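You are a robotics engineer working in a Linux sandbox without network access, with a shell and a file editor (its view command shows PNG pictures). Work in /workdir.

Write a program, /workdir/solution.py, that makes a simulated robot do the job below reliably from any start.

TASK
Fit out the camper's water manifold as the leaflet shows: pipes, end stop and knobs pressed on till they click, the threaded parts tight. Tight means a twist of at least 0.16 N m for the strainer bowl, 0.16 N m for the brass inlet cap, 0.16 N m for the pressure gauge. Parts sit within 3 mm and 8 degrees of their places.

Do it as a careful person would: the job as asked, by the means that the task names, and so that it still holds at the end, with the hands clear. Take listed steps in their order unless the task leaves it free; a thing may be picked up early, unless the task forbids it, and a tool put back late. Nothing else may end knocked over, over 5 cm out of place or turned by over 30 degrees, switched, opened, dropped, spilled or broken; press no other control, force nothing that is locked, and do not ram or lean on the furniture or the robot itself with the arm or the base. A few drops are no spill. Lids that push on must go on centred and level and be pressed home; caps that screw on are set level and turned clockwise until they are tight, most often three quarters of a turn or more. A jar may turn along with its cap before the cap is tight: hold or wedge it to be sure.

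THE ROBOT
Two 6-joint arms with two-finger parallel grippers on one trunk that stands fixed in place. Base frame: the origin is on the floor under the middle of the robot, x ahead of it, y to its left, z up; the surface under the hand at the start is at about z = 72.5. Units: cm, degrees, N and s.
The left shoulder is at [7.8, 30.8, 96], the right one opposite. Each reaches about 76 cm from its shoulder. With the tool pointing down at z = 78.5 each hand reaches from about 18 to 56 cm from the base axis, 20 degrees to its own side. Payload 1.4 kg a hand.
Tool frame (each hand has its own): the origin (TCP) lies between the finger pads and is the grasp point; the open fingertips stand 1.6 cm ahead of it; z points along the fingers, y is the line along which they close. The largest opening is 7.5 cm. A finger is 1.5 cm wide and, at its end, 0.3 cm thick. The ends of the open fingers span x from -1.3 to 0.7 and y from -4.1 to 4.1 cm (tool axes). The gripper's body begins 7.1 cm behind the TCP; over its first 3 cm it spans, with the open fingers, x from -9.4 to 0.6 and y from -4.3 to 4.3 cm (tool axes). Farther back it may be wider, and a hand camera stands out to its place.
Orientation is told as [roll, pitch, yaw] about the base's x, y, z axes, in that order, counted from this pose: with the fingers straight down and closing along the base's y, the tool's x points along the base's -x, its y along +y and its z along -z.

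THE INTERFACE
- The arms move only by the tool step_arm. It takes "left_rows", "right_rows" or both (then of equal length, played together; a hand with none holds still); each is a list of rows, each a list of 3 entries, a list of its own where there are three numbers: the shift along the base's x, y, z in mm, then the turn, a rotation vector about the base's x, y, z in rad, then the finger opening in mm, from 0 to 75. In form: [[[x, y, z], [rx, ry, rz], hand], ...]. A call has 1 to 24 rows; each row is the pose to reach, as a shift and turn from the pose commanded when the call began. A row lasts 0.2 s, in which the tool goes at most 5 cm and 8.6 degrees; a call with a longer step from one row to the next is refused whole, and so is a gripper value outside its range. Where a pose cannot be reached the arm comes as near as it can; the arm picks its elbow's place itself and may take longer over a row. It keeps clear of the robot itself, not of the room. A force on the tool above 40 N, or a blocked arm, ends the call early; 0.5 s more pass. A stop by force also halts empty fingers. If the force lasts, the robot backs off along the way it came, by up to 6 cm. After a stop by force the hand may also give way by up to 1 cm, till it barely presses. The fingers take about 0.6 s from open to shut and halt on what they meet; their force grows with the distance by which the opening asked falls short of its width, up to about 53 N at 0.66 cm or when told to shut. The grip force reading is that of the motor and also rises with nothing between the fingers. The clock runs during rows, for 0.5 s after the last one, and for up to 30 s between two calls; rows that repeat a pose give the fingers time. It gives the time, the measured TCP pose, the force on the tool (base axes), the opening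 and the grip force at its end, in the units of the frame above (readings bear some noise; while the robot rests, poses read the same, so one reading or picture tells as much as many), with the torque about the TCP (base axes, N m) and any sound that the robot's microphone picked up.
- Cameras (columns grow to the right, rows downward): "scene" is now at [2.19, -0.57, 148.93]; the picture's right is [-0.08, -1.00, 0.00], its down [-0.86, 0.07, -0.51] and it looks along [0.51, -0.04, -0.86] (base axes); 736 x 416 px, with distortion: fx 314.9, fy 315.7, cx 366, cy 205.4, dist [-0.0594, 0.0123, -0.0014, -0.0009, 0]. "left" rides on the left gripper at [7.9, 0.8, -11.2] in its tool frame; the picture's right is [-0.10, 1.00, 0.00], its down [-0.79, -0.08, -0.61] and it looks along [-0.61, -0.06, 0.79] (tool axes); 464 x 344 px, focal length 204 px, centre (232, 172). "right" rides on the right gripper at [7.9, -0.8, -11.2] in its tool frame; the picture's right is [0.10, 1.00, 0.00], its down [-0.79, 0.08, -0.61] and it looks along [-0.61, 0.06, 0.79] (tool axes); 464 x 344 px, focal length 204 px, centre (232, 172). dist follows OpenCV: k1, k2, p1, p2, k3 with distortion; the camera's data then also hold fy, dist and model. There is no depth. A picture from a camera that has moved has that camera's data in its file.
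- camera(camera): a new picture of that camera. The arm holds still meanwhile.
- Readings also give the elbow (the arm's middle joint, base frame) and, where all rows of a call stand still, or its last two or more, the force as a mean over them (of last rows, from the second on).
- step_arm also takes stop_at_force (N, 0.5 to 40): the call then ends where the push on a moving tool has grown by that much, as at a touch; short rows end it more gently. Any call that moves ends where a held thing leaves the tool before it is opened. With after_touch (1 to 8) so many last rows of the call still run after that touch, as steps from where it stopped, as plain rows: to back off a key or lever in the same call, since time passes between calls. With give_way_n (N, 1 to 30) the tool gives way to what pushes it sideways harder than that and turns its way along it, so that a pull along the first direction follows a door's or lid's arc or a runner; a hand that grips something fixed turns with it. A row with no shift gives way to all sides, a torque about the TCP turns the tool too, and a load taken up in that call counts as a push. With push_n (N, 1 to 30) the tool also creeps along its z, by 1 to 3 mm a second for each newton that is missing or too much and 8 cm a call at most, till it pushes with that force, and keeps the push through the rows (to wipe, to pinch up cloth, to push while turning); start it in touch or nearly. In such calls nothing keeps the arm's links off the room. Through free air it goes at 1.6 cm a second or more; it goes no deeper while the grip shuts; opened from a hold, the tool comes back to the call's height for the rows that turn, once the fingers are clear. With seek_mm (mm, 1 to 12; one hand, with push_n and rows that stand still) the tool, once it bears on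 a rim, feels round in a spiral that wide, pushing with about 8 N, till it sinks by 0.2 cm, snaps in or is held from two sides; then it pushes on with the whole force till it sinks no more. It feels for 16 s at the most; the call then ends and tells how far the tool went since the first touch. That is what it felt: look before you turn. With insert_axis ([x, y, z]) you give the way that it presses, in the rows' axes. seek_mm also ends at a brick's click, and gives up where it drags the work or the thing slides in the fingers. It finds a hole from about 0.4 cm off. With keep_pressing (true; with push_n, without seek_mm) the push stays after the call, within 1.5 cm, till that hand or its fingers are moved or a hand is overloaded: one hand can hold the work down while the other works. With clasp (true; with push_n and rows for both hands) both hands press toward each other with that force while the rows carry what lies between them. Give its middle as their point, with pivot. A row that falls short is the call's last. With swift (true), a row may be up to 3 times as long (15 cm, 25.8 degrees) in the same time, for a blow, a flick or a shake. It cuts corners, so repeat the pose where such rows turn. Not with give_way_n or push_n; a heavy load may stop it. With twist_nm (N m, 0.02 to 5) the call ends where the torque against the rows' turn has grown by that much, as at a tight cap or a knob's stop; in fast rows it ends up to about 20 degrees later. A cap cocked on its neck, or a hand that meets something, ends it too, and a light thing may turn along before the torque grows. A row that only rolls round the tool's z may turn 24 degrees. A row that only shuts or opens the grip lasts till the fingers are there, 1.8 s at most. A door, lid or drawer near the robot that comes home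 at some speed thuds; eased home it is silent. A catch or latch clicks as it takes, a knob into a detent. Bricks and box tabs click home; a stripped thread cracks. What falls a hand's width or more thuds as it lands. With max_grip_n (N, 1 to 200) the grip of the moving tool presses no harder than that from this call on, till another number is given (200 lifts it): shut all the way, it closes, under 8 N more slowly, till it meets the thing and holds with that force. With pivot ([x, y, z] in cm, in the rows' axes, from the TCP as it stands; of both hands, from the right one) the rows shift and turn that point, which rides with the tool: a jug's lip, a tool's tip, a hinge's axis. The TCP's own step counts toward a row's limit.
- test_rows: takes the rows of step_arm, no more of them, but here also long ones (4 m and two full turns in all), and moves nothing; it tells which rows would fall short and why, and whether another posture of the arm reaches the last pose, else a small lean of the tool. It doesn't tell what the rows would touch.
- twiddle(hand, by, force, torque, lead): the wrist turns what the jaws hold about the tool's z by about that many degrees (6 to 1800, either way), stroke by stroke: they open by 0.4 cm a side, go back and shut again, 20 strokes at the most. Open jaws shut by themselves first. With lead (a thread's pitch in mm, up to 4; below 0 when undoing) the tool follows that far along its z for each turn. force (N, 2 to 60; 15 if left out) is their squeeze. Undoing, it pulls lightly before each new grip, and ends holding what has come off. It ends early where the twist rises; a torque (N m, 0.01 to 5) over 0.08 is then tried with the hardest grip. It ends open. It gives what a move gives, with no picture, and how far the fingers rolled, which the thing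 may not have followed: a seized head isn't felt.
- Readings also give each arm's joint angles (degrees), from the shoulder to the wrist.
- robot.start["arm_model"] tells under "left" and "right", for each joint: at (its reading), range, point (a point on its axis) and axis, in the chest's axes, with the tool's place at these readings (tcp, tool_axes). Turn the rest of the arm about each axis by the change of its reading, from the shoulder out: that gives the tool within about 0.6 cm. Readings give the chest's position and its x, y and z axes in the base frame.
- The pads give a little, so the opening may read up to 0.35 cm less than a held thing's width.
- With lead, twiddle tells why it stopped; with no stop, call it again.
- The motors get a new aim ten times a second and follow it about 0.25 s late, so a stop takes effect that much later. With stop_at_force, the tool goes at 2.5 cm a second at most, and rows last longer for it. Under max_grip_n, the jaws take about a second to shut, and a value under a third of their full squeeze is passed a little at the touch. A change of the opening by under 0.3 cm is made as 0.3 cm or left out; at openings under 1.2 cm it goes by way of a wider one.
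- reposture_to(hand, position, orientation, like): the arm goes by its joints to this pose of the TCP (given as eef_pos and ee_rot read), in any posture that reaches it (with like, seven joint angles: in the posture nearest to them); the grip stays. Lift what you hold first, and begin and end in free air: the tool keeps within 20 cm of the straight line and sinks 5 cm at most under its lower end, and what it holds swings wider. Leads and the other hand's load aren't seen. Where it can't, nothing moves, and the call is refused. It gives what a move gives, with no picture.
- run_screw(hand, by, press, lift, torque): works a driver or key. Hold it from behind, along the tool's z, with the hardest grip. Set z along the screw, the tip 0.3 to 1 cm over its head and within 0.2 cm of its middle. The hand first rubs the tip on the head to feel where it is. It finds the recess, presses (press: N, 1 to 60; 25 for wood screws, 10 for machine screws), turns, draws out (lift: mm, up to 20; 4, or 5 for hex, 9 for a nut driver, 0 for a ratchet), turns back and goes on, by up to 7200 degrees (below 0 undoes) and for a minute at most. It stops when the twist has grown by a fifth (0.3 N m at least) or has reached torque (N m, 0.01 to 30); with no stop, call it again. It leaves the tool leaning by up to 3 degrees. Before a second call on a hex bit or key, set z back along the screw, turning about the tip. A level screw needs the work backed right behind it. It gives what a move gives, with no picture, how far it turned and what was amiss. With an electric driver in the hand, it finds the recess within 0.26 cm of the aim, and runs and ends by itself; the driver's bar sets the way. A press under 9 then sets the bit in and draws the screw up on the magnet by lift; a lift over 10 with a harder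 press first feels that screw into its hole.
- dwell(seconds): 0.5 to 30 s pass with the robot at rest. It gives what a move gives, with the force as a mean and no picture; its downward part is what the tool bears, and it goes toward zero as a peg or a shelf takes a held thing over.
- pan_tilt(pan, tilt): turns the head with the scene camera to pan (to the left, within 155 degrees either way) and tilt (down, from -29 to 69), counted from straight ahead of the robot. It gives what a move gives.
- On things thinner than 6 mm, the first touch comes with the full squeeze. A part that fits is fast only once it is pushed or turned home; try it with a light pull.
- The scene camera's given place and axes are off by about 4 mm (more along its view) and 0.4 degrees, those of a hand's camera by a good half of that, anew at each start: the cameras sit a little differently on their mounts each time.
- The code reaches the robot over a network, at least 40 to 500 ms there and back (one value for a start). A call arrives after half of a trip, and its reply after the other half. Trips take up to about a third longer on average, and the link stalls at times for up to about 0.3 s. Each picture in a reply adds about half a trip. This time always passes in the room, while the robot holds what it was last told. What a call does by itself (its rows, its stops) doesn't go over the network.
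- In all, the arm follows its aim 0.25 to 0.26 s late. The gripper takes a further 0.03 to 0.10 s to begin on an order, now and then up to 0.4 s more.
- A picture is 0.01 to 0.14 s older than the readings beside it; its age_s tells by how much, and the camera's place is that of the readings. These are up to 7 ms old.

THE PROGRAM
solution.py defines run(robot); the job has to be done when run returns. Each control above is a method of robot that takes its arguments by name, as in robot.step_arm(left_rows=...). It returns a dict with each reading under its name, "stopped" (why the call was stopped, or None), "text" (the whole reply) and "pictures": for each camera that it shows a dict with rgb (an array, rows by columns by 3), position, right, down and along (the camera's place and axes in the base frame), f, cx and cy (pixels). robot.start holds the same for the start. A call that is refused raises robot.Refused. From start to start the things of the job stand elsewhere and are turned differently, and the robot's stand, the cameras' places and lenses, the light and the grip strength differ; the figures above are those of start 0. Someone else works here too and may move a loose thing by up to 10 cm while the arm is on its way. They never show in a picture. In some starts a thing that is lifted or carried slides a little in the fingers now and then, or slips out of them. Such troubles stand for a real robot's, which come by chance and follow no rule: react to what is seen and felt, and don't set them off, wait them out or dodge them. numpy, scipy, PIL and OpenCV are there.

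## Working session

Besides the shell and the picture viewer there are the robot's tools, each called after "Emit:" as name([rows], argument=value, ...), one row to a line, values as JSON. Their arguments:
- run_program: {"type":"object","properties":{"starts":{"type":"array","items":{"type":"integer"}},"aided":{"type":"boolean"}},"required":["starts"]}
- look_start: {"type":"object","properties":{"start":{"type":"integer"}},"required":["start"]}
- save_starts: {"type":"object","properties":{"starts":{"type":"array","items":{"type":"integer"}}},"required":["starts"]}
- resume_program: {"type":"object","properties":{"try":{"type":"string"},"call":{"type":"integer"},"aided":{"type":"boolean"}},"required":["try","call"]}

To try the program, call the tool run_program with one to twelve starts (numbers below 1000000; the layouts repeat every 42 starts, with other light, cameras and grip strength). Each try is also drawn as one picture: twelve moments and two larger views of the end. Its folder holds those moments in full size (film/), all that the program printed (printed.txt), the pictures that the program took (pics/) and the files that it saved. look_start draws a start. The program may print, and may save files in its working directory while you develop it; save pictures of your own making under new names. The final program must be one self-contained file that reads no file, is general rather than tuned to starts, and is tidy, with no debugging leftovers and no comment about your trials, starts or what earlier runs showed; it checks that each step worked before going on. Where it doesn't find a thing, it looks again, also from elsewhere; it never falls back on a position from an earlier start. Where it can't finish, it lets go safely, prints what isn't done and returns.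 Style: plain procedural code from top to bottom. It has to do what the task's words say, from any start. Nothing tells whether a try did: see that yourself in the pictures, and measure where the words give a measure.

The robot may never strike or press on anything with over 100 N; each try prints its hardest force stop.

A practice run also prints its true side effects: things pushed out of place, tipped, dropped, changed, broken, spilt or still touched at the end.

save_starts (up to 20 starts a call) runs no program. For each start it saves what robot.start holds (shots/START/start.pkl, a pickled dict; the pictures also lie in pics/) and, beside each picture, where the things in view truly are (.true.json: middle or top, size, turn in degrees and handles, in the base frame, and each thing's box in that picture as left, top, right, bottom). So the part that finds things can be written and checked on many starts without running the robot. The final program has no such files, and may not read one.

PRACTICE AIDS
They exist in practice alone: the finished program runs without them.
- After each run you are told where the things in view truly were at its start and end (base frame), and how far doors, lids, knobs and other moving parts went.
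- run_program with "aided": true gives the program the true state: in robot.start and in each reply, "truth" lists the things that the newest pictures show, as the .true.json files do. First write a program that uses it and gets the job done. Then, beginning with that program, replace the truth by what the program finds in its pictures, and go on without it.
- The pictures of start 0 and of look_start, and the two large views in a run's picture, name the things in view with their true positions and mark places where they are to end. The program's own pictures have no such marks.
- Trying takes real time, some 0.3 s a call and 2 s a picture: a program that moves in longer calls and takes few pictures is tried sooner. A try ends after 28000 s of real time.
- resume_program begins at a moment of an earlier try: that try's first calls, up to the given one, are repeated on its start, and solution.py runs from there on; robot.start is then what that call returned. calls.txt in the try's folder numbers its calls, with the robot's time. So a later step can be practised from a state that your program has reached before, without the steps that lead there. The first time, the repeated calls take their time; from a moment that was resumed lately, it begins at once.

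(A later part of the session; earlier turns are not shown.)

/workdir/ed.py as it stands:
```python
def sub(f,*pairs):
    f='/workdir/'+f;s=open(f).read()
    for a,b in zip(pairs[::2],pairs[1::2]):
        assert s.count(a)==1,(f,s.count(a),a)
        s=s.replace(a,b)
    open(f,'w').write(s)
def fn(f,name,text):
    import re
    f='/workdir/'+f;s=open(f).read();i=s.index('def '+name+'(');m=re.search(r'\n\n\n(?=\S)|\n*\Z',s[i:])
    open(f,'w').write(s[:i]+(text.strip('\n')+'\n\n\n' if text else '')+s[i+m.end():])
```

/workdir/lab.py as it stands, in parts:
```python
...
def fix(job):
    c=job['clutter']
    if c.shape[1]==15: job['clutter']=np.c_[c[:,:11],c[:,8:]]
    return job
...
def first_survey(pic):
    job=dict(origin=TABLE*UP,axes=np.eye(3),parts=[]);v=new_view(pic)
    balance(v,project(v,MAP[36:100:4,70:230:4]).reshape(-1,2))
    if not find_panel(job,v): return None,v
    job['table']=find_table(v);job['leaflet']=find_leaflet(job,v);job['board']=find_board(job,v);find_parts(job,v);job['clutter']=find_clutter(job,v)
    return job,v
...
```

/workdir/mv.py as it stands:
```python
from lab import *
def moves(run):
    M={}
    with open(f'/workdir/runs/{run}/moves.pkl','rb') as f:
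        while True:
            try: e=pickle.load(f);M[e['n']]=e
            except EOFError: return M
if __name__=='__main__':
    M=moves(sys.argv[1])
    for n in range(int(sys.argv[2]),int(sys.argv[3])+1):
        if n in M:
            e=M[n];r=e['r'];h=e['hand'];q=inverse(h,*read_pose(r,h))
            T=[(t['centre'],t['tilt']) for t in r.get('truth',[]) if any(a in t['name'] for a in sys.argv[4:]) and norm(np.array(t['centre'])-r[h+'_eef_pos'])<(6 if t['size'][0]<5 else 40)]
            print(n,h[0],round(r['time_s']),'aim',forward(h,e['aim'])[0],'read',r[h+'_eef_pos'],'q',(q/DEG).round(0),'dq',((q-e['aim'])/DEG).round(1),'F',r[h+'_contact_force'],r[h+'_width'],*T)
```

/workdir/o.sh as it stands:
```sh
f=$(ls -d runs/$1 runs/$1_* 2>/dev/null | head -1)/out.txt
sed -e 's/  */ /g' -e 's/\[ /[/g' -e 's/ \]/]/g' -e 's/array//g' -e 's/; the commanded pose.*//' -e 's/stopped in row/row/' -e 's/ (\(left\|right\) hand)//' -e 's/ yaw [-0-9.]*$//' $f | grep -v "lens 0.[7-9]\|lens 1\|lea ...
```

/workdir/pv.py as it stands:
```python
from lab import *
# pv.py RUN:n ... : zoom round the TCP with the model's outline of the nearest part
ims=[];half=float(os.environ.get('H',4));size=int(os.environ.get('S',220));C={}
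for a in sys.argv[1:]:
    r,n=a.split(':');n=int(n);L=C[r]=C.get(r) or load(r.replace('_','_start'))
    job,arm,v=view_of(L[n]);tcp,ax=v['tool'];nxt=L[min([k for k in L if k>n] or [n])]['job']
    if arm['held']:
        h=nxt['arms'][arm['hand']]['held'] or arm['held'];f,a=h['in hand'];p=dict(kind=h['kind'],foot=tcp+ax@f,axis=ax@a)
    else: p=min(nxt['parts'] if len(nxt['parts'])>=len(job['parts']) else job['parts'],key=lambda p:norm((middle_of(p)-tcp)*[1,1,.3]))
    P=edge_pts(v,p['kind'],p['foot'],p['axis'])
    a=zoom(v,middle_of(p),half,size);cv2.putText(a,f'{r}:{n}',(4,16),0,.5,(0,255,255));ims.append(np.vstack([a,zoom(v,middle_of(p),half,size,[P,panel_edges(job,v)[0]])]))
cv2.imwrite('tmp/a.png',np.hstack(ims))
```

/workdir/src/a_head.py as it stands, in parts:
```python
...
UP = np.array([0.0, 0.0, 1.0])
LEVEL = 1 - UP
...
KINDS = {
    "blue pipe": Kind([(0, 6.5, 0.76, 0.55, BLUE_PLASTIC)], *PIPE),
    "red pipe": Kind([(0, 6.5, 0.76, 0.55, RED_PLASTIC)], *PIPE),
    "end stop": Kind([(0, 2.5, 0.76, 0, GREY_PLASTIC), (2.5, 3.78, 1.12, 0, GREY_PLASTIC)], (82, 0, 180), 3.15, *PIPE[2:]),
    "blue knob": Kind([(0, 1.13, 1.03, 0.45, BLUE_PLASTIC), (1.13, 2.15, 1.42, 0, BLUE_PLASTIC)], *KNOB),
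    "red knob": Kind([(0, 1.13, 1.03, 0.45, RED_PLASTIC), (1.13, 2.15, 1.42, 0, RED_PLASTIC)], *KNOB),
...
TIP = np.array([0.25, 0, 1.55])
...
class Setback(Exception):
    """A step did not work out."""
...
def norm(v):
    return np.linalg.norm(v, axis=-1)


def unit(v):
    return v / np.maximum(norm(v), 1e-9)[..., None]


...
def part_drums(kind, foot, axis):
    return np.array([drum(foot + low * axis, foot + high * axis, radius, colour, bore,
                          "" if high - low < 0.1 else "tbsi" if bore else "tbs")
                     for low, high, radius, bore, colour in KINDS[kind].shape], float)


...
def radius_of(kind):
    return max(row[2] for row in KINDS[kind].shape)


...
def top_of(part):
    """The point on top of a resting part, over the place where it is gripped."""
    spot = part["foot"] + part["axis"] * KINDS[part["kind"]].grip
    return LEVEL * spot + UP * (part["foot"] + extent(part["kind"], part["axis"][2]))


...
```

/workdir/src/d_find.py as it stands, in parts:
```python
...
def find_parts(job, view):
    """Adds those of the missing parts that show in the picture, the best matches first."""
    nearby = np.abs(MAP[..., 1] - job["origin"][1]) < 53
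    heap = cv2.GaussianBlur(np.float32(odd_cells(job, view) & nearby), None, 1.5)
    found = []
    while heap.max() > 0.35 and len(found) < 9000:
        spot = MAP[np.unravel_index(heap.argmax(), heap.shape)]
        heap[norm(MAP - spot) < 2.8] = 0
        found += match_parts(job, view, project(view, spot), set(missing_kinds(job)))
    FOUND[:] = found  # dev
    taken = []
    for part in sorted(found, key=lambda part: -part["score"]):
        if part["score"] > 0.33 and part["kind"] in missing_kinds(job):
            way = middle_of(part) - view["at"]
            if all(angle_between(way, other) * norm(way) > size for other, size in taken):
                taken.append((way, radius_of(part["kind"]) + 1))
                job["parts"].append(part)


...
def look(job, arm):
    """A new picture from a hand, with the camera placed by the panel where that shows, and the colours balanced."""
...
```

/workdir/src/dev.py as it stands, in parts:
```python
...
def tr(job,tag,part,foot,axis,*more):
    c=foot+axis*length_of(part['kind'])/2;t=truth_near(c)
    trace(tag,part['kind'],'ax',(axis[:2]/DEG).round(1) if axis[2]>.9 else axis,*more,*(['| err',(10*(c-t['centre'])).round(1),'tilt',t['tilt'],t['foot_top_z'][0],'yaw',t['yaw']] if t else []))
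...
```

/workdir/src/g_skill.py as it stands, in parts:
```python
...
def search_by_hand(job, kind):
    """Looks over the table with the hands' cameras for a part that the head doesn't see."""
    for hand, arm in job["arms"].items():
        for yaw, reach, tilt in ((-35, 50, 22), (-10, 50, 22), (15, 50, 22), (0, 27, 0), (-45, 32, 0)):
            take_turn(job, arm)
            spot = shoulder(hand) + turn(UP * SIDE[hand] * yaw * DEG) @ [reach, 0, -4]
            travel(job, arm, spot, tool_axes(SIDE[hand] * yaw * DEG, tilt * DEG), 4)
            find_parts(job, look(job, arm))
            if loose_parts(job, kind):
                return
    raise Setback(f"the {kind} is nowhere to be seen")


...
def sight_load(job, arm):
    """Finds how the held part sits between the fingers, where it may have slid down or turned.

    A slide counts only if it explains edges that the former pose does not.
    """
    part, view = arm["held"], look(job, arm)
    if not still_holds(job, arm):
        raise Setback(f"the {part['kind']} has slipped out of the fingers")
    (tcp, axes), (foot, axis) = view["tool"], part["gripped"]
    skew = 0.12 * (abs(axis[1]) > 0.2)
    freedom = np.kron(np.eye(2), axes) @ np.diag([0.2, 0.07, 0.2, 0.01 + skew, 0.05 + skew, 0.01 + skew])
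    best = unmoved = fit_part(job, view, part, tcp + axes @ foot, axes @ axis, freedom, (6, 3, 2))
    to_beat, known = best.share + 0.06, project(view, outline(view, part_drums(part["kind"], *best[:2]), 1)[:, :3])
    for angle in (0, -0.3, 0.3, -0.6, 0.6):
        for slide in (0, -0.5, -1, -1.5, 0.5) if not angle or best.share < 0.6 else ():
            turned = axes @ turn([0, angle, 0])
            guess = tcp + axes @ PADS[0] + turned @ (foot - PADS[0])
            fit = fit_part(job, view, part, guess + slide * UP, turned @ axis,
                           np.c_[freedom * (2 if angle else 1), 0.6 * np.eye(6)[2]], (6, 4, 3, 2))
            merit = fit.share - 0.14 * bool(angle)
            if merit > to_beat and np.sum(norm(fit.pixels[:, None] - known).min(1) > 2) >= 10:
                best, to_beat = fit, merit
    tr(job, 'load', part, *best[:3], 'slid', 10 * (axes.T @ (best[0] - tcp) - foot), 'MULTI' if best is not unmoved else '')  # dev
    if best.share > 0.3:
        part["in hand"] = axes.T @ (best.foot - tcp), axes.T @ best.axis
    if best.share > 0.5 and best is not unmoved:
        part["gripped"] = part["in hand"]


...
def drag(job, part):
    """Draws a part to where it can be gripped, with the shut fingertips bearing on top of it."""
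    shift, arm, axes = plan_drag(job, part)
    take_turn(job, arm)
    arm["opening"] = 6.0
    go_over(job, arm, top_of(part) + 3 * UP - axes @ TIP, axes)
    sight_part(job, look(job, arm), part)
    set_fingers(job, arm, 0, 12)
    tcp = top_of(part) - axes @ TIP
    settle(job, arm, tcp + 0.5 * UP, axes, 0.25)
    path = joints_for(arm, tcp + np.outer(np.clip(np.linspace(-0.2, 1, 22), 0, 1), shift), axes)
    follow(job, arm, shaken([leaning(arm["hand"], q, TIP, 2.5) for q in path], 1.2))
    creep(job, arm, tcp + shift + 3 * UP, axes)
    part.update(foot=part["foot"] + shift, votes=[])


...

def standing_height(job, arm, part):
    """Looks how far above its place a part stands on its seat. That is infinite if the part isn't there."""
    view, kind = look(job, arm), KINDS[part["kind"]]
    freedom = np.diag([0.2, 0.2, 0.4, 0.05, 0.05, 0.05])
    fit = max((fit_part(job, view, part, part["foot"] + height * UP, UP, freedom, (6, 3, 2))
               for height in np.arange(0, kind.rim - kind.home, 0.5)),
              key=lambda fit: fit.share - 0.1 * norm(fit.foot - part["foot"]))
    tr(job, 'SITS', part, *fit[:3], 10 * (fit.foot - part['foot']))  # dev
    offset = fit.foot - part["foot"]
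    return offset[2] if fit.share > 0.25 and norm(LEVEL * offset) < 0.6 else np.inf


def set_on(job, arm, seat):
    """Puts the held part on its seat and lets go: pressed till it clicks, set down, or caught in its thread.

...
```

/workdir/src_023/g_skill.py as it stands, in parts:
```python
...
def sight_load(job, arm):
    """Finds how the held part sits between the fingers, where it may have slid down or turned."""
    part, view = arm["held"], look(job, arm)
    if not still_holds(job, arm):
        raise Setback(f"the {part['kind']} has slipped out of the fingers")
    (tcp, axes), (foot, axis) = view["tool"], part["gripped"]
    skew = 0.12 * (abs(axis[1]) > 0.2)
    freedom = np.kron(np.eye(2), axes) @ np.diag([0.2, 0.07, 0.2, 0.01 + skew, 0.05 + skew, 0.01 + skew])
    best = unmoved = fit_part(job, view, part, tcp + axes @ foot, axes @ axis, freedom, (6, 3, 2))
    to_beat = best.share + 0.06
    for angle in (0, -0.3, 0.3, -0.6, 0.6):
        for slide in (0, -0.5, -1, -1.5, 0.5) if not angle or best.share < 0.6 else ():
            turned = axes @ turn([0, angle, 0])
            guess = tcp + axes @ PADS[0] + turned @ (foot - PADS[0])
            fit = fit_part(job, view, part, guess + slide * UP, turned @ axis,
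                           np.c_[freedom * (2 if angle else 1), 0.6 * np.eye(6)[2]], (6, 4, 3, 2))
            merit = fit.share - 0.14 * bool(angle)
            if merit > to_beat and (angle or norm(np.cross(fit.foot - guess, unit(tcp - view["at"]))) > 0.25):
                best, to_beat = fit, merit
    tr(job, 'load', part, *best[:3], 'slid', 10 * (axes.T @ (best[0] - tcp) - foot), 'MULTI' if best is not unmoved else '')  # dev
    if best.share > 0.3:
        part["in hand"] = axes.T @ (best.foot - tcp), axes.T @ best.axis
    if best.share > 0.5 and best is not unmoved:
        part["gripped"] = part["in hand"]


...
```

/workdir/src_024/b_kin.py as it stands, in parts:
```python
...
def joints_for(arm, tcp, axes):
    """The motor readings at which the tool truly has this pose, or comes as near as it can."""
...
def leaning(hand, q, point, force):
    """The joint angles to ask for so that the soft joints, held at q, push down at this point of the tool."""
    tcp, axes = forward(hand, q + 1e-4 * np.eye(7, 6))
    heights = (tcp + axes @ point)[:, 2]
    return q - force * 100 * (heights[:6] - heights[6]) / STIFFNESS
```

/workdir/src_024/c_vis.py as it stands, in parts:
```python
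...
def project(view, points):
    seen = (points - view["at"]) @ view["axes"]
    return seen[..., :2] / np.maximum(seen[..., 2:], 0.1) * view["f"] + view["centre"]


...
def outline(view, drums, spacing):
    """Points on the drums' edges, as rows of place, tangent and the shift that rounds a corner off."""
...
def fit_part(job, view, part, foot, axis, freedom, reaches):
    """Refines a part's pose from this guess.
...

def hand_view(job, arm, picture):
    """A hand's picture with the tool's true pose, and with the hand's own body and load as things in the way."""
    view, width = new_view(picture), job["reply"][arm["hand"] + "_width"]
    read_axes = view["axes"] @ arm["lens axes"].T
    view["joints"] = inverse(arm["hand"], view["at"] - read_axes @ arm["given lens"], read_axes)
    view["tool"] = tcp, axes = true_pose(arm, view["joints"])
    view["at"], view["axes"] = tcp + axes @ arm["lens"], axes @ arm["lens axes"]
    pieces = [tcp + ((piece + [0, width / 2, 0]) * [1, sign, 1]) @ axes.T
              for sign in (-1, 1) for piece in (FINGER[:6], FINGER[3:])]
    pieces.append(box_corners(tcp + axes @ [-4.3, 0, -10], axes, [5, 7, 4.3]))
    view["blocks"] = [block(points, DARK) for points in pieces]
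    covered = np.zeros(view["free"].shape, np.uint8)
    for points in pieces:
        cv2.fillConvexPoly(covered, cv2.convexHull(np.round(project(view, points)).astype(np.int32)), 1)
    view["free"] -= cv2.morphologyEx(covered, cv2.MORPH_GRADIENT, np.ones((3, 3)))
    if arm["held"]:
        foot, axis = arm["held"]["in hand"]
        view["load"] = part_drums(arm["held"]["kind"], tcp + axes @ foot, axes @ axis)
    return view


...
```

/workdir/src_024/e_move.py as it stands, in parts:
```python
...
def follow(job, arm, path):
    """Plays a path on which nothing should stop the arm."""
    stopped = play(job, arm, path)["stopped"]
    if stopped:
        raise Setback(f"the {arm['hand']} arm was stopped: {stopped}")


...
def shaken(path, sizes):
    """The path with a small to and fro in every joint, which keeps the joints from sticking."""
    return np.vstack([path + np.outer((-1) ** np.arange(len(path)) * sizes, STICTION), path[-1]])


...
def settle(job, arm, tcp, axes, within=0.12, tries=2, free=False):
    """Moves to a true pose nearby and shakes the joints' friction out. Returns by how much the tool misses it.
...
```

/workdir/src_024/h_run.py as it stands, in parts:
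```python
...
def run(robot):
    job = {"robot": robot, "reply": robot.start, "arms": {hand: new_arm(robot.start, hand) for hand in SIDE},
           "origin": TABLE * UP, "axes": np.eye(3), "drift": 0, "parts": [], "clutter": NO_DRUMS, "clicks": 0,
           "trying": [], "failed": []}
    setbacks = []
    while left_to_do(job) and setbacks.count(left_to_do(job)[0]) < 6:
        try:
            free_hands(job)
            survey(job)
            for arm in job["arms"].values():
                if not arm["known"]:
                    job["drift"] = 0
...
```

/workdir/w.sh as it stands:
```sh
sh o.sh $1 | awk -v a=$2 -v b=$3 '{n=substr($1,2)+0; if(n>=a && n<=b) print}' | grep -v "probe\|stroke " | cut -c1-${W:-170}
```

```bash
cd /workdir && export OMP_NUM_THREADS=1 && W=125 sh w.sh 025_start12 244 318 | grep -v ">>\|locate\|settle"; W=125 sh w.sh 025_start33 495 521;  python pv.py 025_12:268 025_12:271 025_33:499 025_33:507; python mv.py 025_start33 499 506 cap | cut -c1-230 | sed 's/  */ /g'
```

```text
[245] PLAN ('screen', 3.6, 11.8) left phi -40 y 0.0 pad 0.46 pick 1.94 total 5.63 from [39.53 -6.83] to None
[249] sight screen ax [-0.75 0.66 0.] 0.52 0.57 True margin 0.48 | err [0.3 -1.2 1.9] tilt 90 72.0
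[253] low screen ax [-0.73 0.68 -0.] 0.5 by [0.19 -1.29 -0.7] 0.0 | err [0.8 -2.1 1.1] tilt 90 72.0
[260] load screen ax [-0.6 -0.6] 0.65 slid [0.93 0.25 -0.89] | err [4.5 -4.1 3.4] tilt 180 80.1
[262] load screen ax [0.4 -0.3] 0.59 slid [0.26 0.83 0.55] | err [2.8 -4. 1.9] tilt 180 78.4
[264] entered 1 [-2.34 0.73 -9.69]
[265] pressed 2.5 0 [-0.88 0.84 -0.4] [-1.1, 0.0, 2.2]
[269] SITS screen ax [-2.6 6.9] 0.7 [2.57 -2.81 10.42] | err [4.8 -4. 10.] tilt 180 76.7
[272] SITS screen ax [-0.5 -3.1] 0.65 [-3. 2.59 5.95] | err [-0.1 -1.7 5.7] tilt 180 76.7
[276] pressed 2.5 0 [0.13 -0.48 7.45] [4.7, -1.3, 5.3]
[278] pull [-0.09 -0.05 0.61]
[278] SETBACK the screen does not stay on its seat
[281] load screen ax [-3.8 -0.3] 0.57 slid [0.17 0.06 4.5] | err [0.4 -3.1 5.5] tilt 179 73.4
[286] PLAN ('screen', 3.6, 11.8) left phi 4 y 0.0 pad 0.25 pick 0.42 total 0.65 from [46.23 31.71] to None
[289] sight screen ax [-0.8 0.3] 0.6 0.76 True margin 0.32 | err [4.6 -2.6 0.] tilt 180 72.5
[293] low screen ax [-0.8 -0.1] 0.62 by [-0.16 0.09 0.42] 0.0 | err [4.5 -2.7 0.4] tilt 180 72.5
[299] load screen ax [0.8 0.3] 0.56 slid [0.08 0.13 0.44] | err [4. -3.2 -0.3] tilt 179 80.0
[301] load screen ax [-5.1 1.2] 0.58 slid [-2.42 0.06 0.82] | err [3.9 -3.1 -1.] tilt 179 78.6
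[304] entered 2 [-1.07 0.76 -11.81]
[305] pressed 2.5 0 [-0.64 0.17 -1.2] [-6.7, 1.4, 0.6]
[309] SITS screen ax [0.9 -3.5] 0.61 [-3. 3.37 2.36] | err [3.8 -2.1 2.1] tilt 180 76.7
[309] PLAN ('bowl', 3.6, 11.8) left phi 16 y 0.0 pad 0.0 pick 0.18 total 0.65 from [58.8 44.7] to None
[312] sight bowl ax [-1.1 -0.5] 0.86 0.88 False margin 0.68 | err [4.5 -2.2 -0.3] tilt 0 72.5
[316] low bowl ax [-1.7 -0.4] 0.82 by [-0.39 -0.33 -1.16] 0.0 | err [3.9 -2.5 -1.4] tilt 0 72.5
[495] sight cap ax [-0.3 0.4] 0.82 0.87 False margin 0.18 | err [-4. 4.3 0.3] tilt 0 72.5
[497] settle [2.36 -0.53 7.83] 0.22 -54.94
[500] PLAN ('cap', -4.2, 11.8) right phi 44 y 0.0 pad 1.77 pick 6.4 total 9.16 from [71.51 -30.12] to None
[503] sight cap ax [-0.2 0.3] 0.82 0.68 False margin 0.0 | err [-4.7 2.4 -0.5] tilt 0 72.5
[506] sight cap ax [0. 0.6] 0.83 0.77 False margin 0.21 | err [-3.3 2.3 -0.6] tilt 0 72.5
[506] DRAG 0.34 [-5.8 1.55 0.] right [0.77 -0.02 -0.64]
[509] sight cap ax [-0.2 0.4] 0.8 0.9 False margin 0.37 | err [-3.9 3.5 0.5] tilt 0 72.5
[513] PLAN ('cap', -4.2, 11.8) right phi 44 y 0.0 pad 1.77 pick 6.34 total 9.1 from [71.51 -30.2] to None
[516] sight cap ax [-0.5 0.6] 0.85 0.69 False margin 0.01 | err [-5.1 1.7 -0.4] tilt 0 72.5
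[520] sight cap ax [0.2 0.8] 0.8 0.78 False margin 0.21 | err [-3.3 3.4 -0.7] tilt 0 72.5
[520] DRAG -0.11 [-5.8 1.55 0.] left [0. 0. -1.]
[520] SETBACK no hand gets at the cap
499 r 1750 aim [ 69.35 -30.29 72.05] read [70.46, -31.06, 73.3] q [ 4. 70. -19. -100. -3. 85.] dq [-0.6 0.1 -1.1 -1.8 -0.5 0.4] F [1.9, -0.9, -0.1] 0.0
500 r 1755 aim [ 70.98 -30.32 77.64] read [70.72, -30.34, 76.92] q [ 4. 65. -17. -97. -3. 85.] dq [ 0. 0.7 -0.3 0.7 -0.2 -0. ] F [0.5, -0.5, -0.1] 0.0
501 r 1763 aim [ 71.44 -30.42 78.27] read [71.63, -30.06, 78.86] q [ 1. 73. -48. -69. -4. -5.] dq [ 0.3 -0.4 -0.3 0.2 0.3 0.7] F [-4.9, 0.3, 0.1] 4.98
502 r 1767 aim [ 71.44 -30.42 78.27] read [71.47, -30.47, 78.21] q [ 0. 74. -50. -68. -4. -6.] dq [-0.1 0.9 -1.9 1.5 0.4 0. ] F [3.2, 0.5, -0.9] 4.98
504 r 1774 aim [ 74.72 -31.95 76.21] read [74.83, -32.15, 77.33] q [ 3. 81. -54. -71. -6. 81.] dq [-0.2 -1.6 0.8 0.2 0.3 -0.5] F [-1.6, 0.2, 1.2] 4.98 ([77.7, -32.1, 73.2], 0)
505 r 1778 aim [ 74.72 -31.95 76.21] read [74.64, -31.83, 76.05] q [ 4. 83. -56. -70. -6. 82.] dq [ 0.1 0.3 -0.7 0.9 0.2 -0. ] F [-3.5, -1.2, 1.4] 4.98 ([77.7, -32.1, 73.2], 0)Traceback (most recent call last):
  File "/workdir/pv.py", line 6, in <module>
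    job,arm,v=view_of(L[n]);tcp,ax=v['tool'];nxt=L[min([k for k in L if k>n] or [n])]['job']
                      ~^^^
KeyError: 268
```

```bash
cd /workdir && export OMP_NUM_THREADS=1 && python mv.py 025_start33 509 513 cap | cut -c1-230 | sed 's/  */ /g'; python - <<'EOF'
from ed import *
G='src/g_skill.py'
sub('src/c_vis.py','''def hand_view(''','''def explains_more(view, kind, fit, former):
    """Whether a fit matches edges that lie clearly off the outline of a former one."""
    known = project(view, outline(view, part_drums(kind, former.foot, former.axis), 1)[:, :3])
    return np.sum(norm(fit.pixels[:, None] - known).min(1) > 2) >= 10


def hand_view(''')
sub(G,'''    to_beat, known = best.share + 0.06, project(view, outline(view, part_drums(part["kind"], *best[:2]), 1)[:, :3])
''','''    to_beat = best.share + 0.06
''','np.sum(norm(fit.pixels[:, None] - known).min(1) > 2) >= 10:','explains_more(view, part["kind"], fit, unmoved):',
'''where it may have slid down or turned.

    A slide counts only if it explains edges that the former pose does not.
    """''','''where it may have slid down or turned."""''',
'''    raise Setback(f"the {kind} is nowhere to be seen")''','''    job["range"] += 12
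    raise Setback(f"the {kind} is nowhere to be seen")''',
'''    tcp = top_of(part) - axes @ TIP
    settle(job, arm, tcp + 0.5 * UP, axes, 0.25)
    path = joints_for(arm, tcp + np.outer(np.clip(np.linspace(-0.2, 1, 22), 0, 1), shift), axes)
    follow(job, arm, shaken([leaning(arm["hand"], q, TIP, 2.5) for q in path], 1.2))
''','''    tcp = top_of(part) - 0.4 * radius_of(part["kind"]) * unit(shift) - axes @ TIP
    settle(job, arm, tcp + 0.6 * UP, axes, 0.25)
    path = joints_for(arm, tcp + np.outer(np.clip(np.linspace(-0.6, 1, 40), 0, 1), shift), axes)
    follow(job, arm, shaken([leaning(arm["hand"], q, TIP, min(0.25 * k, 2.5)) for k, q in enumerate(path)], 1.4))
''')
fn(G,'standing_height','''
def standing_height(job, arm, part):
    """Looks how far above its place a part stands on its seat. That is infinite if the part isn't there."""
    view, kind = look(job, arm), KINDS[part["kind"]]
    freedom = np.diag([0.2, 0.2, 0.3, 0.05, 0.05, 0.05])
    best = at_home = fit_part(job, view, part, part["foot"], UP, freedom, (6, 3, 2))
    for height in np.arange(0.5, kind.rim - kind.home, 0.5):
        fit = fit_part(job, view, part, part["foot"] + height * UP, UP, freedom, (6, 3, 2))
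        if fit.share > best.share + 0.06 and explains_more(view, part["kind"], fit, at_home):
            best = fit
    tr(job, 'SITS', part, *best[:3], 10 * (best.foot - part['foot']))  # dev
    offset = best.foot - part["foot"]
    return offset[2] if best.share > 0.25 and norm(LEVEL * offset) < 0.6 else np.inf
''')
sub('src/d_find.py','''job["origin"][1]) < 53''','''job["origin"][1]) < job["range"]''')
sub('src/h_run.py','''"trying": [], "failed": []}''','''"range": 53, "trying": [], "failed": []}''')
sub('lab.py',"    c=job['clutter']\n","    c=job['clutter'];job.setdefault('range',53)\n","axes=np.eye(3),parts=[])","axes=np.eye(3),parts=[],range=53)")
EOF
cat > x_cap.py <<'EOF'

_left=left_to_do;N=[0];_drag=drag
def left_to_do(job): return [s for s in _left(job) if s[0]=='cap' and N[0]<3]
def clear_the_way(job): pass
def screw_tight(job,part): part['done']=True
def drag(job,part):
    N[0]+=1
    if N[0]>2: raise Setback('enough')
    _drag(job,part)
EOF
sh bx.sh x_cap.py; timeout 300 python mock.py 024_start33 | tail -3
```

```text
510 r 1794 aim [ 76.89 -32.08 77.97] read [76.99, -32.09, 78.19] q [ 2. 82. -54. -78. -2. 87.] dq [-0. 0. -0.4 0.2 -0. 0. ] F [0.8, 0.3, -0.8] 0.0 ([77.7, -32.1, 73.2], 0)
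511 r 1798 aim [ 76.76 -31.96 75.27] read [76.6, -31.87, 74.93] q [ 2. 85. -54. -81. -2. 87.] dq [ 0.1 -0. 0.7 -0.4 -0.1 0.1] F [-6.5, -0.5, 1.1] 0.0 ([77.7, -32.1, 73.2], 0)
512 r 1804 aim [ 69.35 -30.37 72.05] read [70.39, -31.28, 73.37] q [ 4. 70. -18. -100. -3. 85.] dq [-0.8 -0.3 -0.3 -2.7 -0.4 0.4] F [3.7, -0.1, 0.0] 0.0
513 r 1809 aim [ 70.98 -30.4 77.64] read [70.6, -30.48, 77.04] q [ 4. 65. -17. -98. -3. 85.] dq [ 0. 0.2 0.7 -0.2 -0.2 -0.2] F [-3.6, -0.4, 0.8] 0.0
Looking things over again, since enough.
calls 50 33 s; not on: ['cap', 'gauge', 'bowl', 'end stop', 'blue knob', 'red knob', 'red knob', 'blue knob', 'screen', 'red pipe', 'red pipe', 'blue pipe', 'blue pipe']
```

Emit:
run_program(starts=[33], aided=true)

```text
start 33: the program ran to its end; ended at 217 s after 57 calls; force stops 0; side effects: none; picture: runs/026_start33/film.png
truly, at the start (base frame, cm): strainer screen middle [61.8, 35.0, 74.3], turned -49.0 degrees; blue pipe middle [47.0, -24.5, 76.3], turned -102.0 degrees; blue valve knob middle [55.4, 21.1, 73.6], turned -105.0 degrees; blue pipe middle [52.3, -25.6, 76.3], turned -102.0 degrees; blue valve knob middle [37.4, 26.7, 73.6], turned -104.0 degrees; red pipe middle [45.6, -31.0, 76.3], turned -102.0 degrees; red valve knob middle [45.3, 24.9, 73.6], turned 103.0 degrees; red pipe middle [50.9, -32.1, 76.3], turned -102.0 degrees; red valve knob middle [35.5, 32.6, 73.6], turned -35.0 degrees; end stop middle [65.3, -31.4, 73.5], turned -179.0 degrees; strainer bowl middle [53.1, 28.6, 74.7], turned 0.0 degrees; brass inlet cap middle [77.7, -32.1, 73.2], turned -125.0 degrees; pressure gauge middle [44.1, -41.1, 74.2], turned 170.0 degrees; pump head middle [42.5, -65.0, 75.0], turned -90.0 degrees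; parts board middle [51.6, -28.9, 73.5], turned -102.0 degrees; furred valve plate middle [54.5, -66.0, 73.1], turned -90.0 degrees
truly, at the end (base frame, cm): strainer screen middle [61.8, 35.0, 74.3], turned -49.0 degrees; blue pipe middle [47.0, -24.5, 76.3], turned -102.0 degrees; blue valve knob middle [55.4, 21.1, 73.6], turned -105.0 degrees; blue pipe middle [52.3, -25.6, 76.3], turned -102.0 degrees; blue valve knob middle [37.4, 26.7, 73.6], turned -104.0 degrees; red pipe middle [45.6, -31.0, 76.3], turned -102.0 degrees; red valve knob middle [45.3, 24.9, 73.6], turned 103.0 degrees; red pipe middle [50.9, -32.1, 76.3], turned -102.0 degrees; red valve knob middle [35.5, 32.6, 73.6], turned -35.0 degrees; end stop middle [64.6, -31.7, 73.6], turned -148.0 degrees; strainer bowl middle [53.1, 28.6, 74.7], turned 0.0 degrees; brass inlet cap middle [77.6, -32.1, 73.2], turned -125.0 degrees; pressure gauge middle [44.1, -41.1, 74.2], turned 170.0 degrees; pump head middle [42.5, -65.0, 75.0], turned -90.0 degrees
Looking things over again, since enough.
```

```bash
cd /workdir; ls; wc -l src/*.py; cat bx.sh; cat x_cap.py
```

```text
G.json
G3.pkl
V.pkl
V2.pkl
ba0.py
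ba1.py
ba2.py
ba3.py
bx.sh
cal1.py
crop.py
ed.py
feas.py
fing.py
fing2.py
geo.py
hist.py
kin.py
lab.py
mock.py
mont.py
mv.py
o.sh
pics
pv.py
runs
shots
sm.py
solution.py
src
src_021
src_023
src_024
src_old
start0
t1.py
t10.py
t11.py
t12.py
t13.py
t14.py
t15.py
t16.py
t17.py
t18.py
t19.py
t2.py
t20.py
t21.py
t22.py
t23.py
t24.py
t25.py
t26.py
t27.py
t28.py
t29.py
t3.py
t30.py
t31.py
t32.py
t4.py
t5.py
t6.py
t7.py
t8.py
t9.py
tab.py
tmp
trk.py
w.sh
x1.py
x2.py
x3.py
x3a.py
x3b.py
x3c.py
x4.py
x5.py
x6.py
x_base.py
x_cap.py
x_drop.py
x_rec.py
  244 src/a_head.py
  106 src/b_kin.py
  313 src/c_vis.py
  240 src/d_find.py
   22 src/dev.py
  146 src/e_move.py
  173 src/f_plan.py
  478 src/g_skill.py
   83 src/h_run.py
 1805 total
cat src/a_head.py src/dev.py $(ls src/[b-z]_*.py) $1 > solution.py

_left=left_to_do;N=[0];_drag=drag
def left_to_do(job): return [s for s in _left(job) if s[0]=='cap' and N[0]<3]
def clear_the_way(job): pass
def screw_tight(job,part): part['done']=True
def drag(job,part):
    N[0]+=1
    if N[0]>2: raise Setback('enough')
    _drag(job,part)
```

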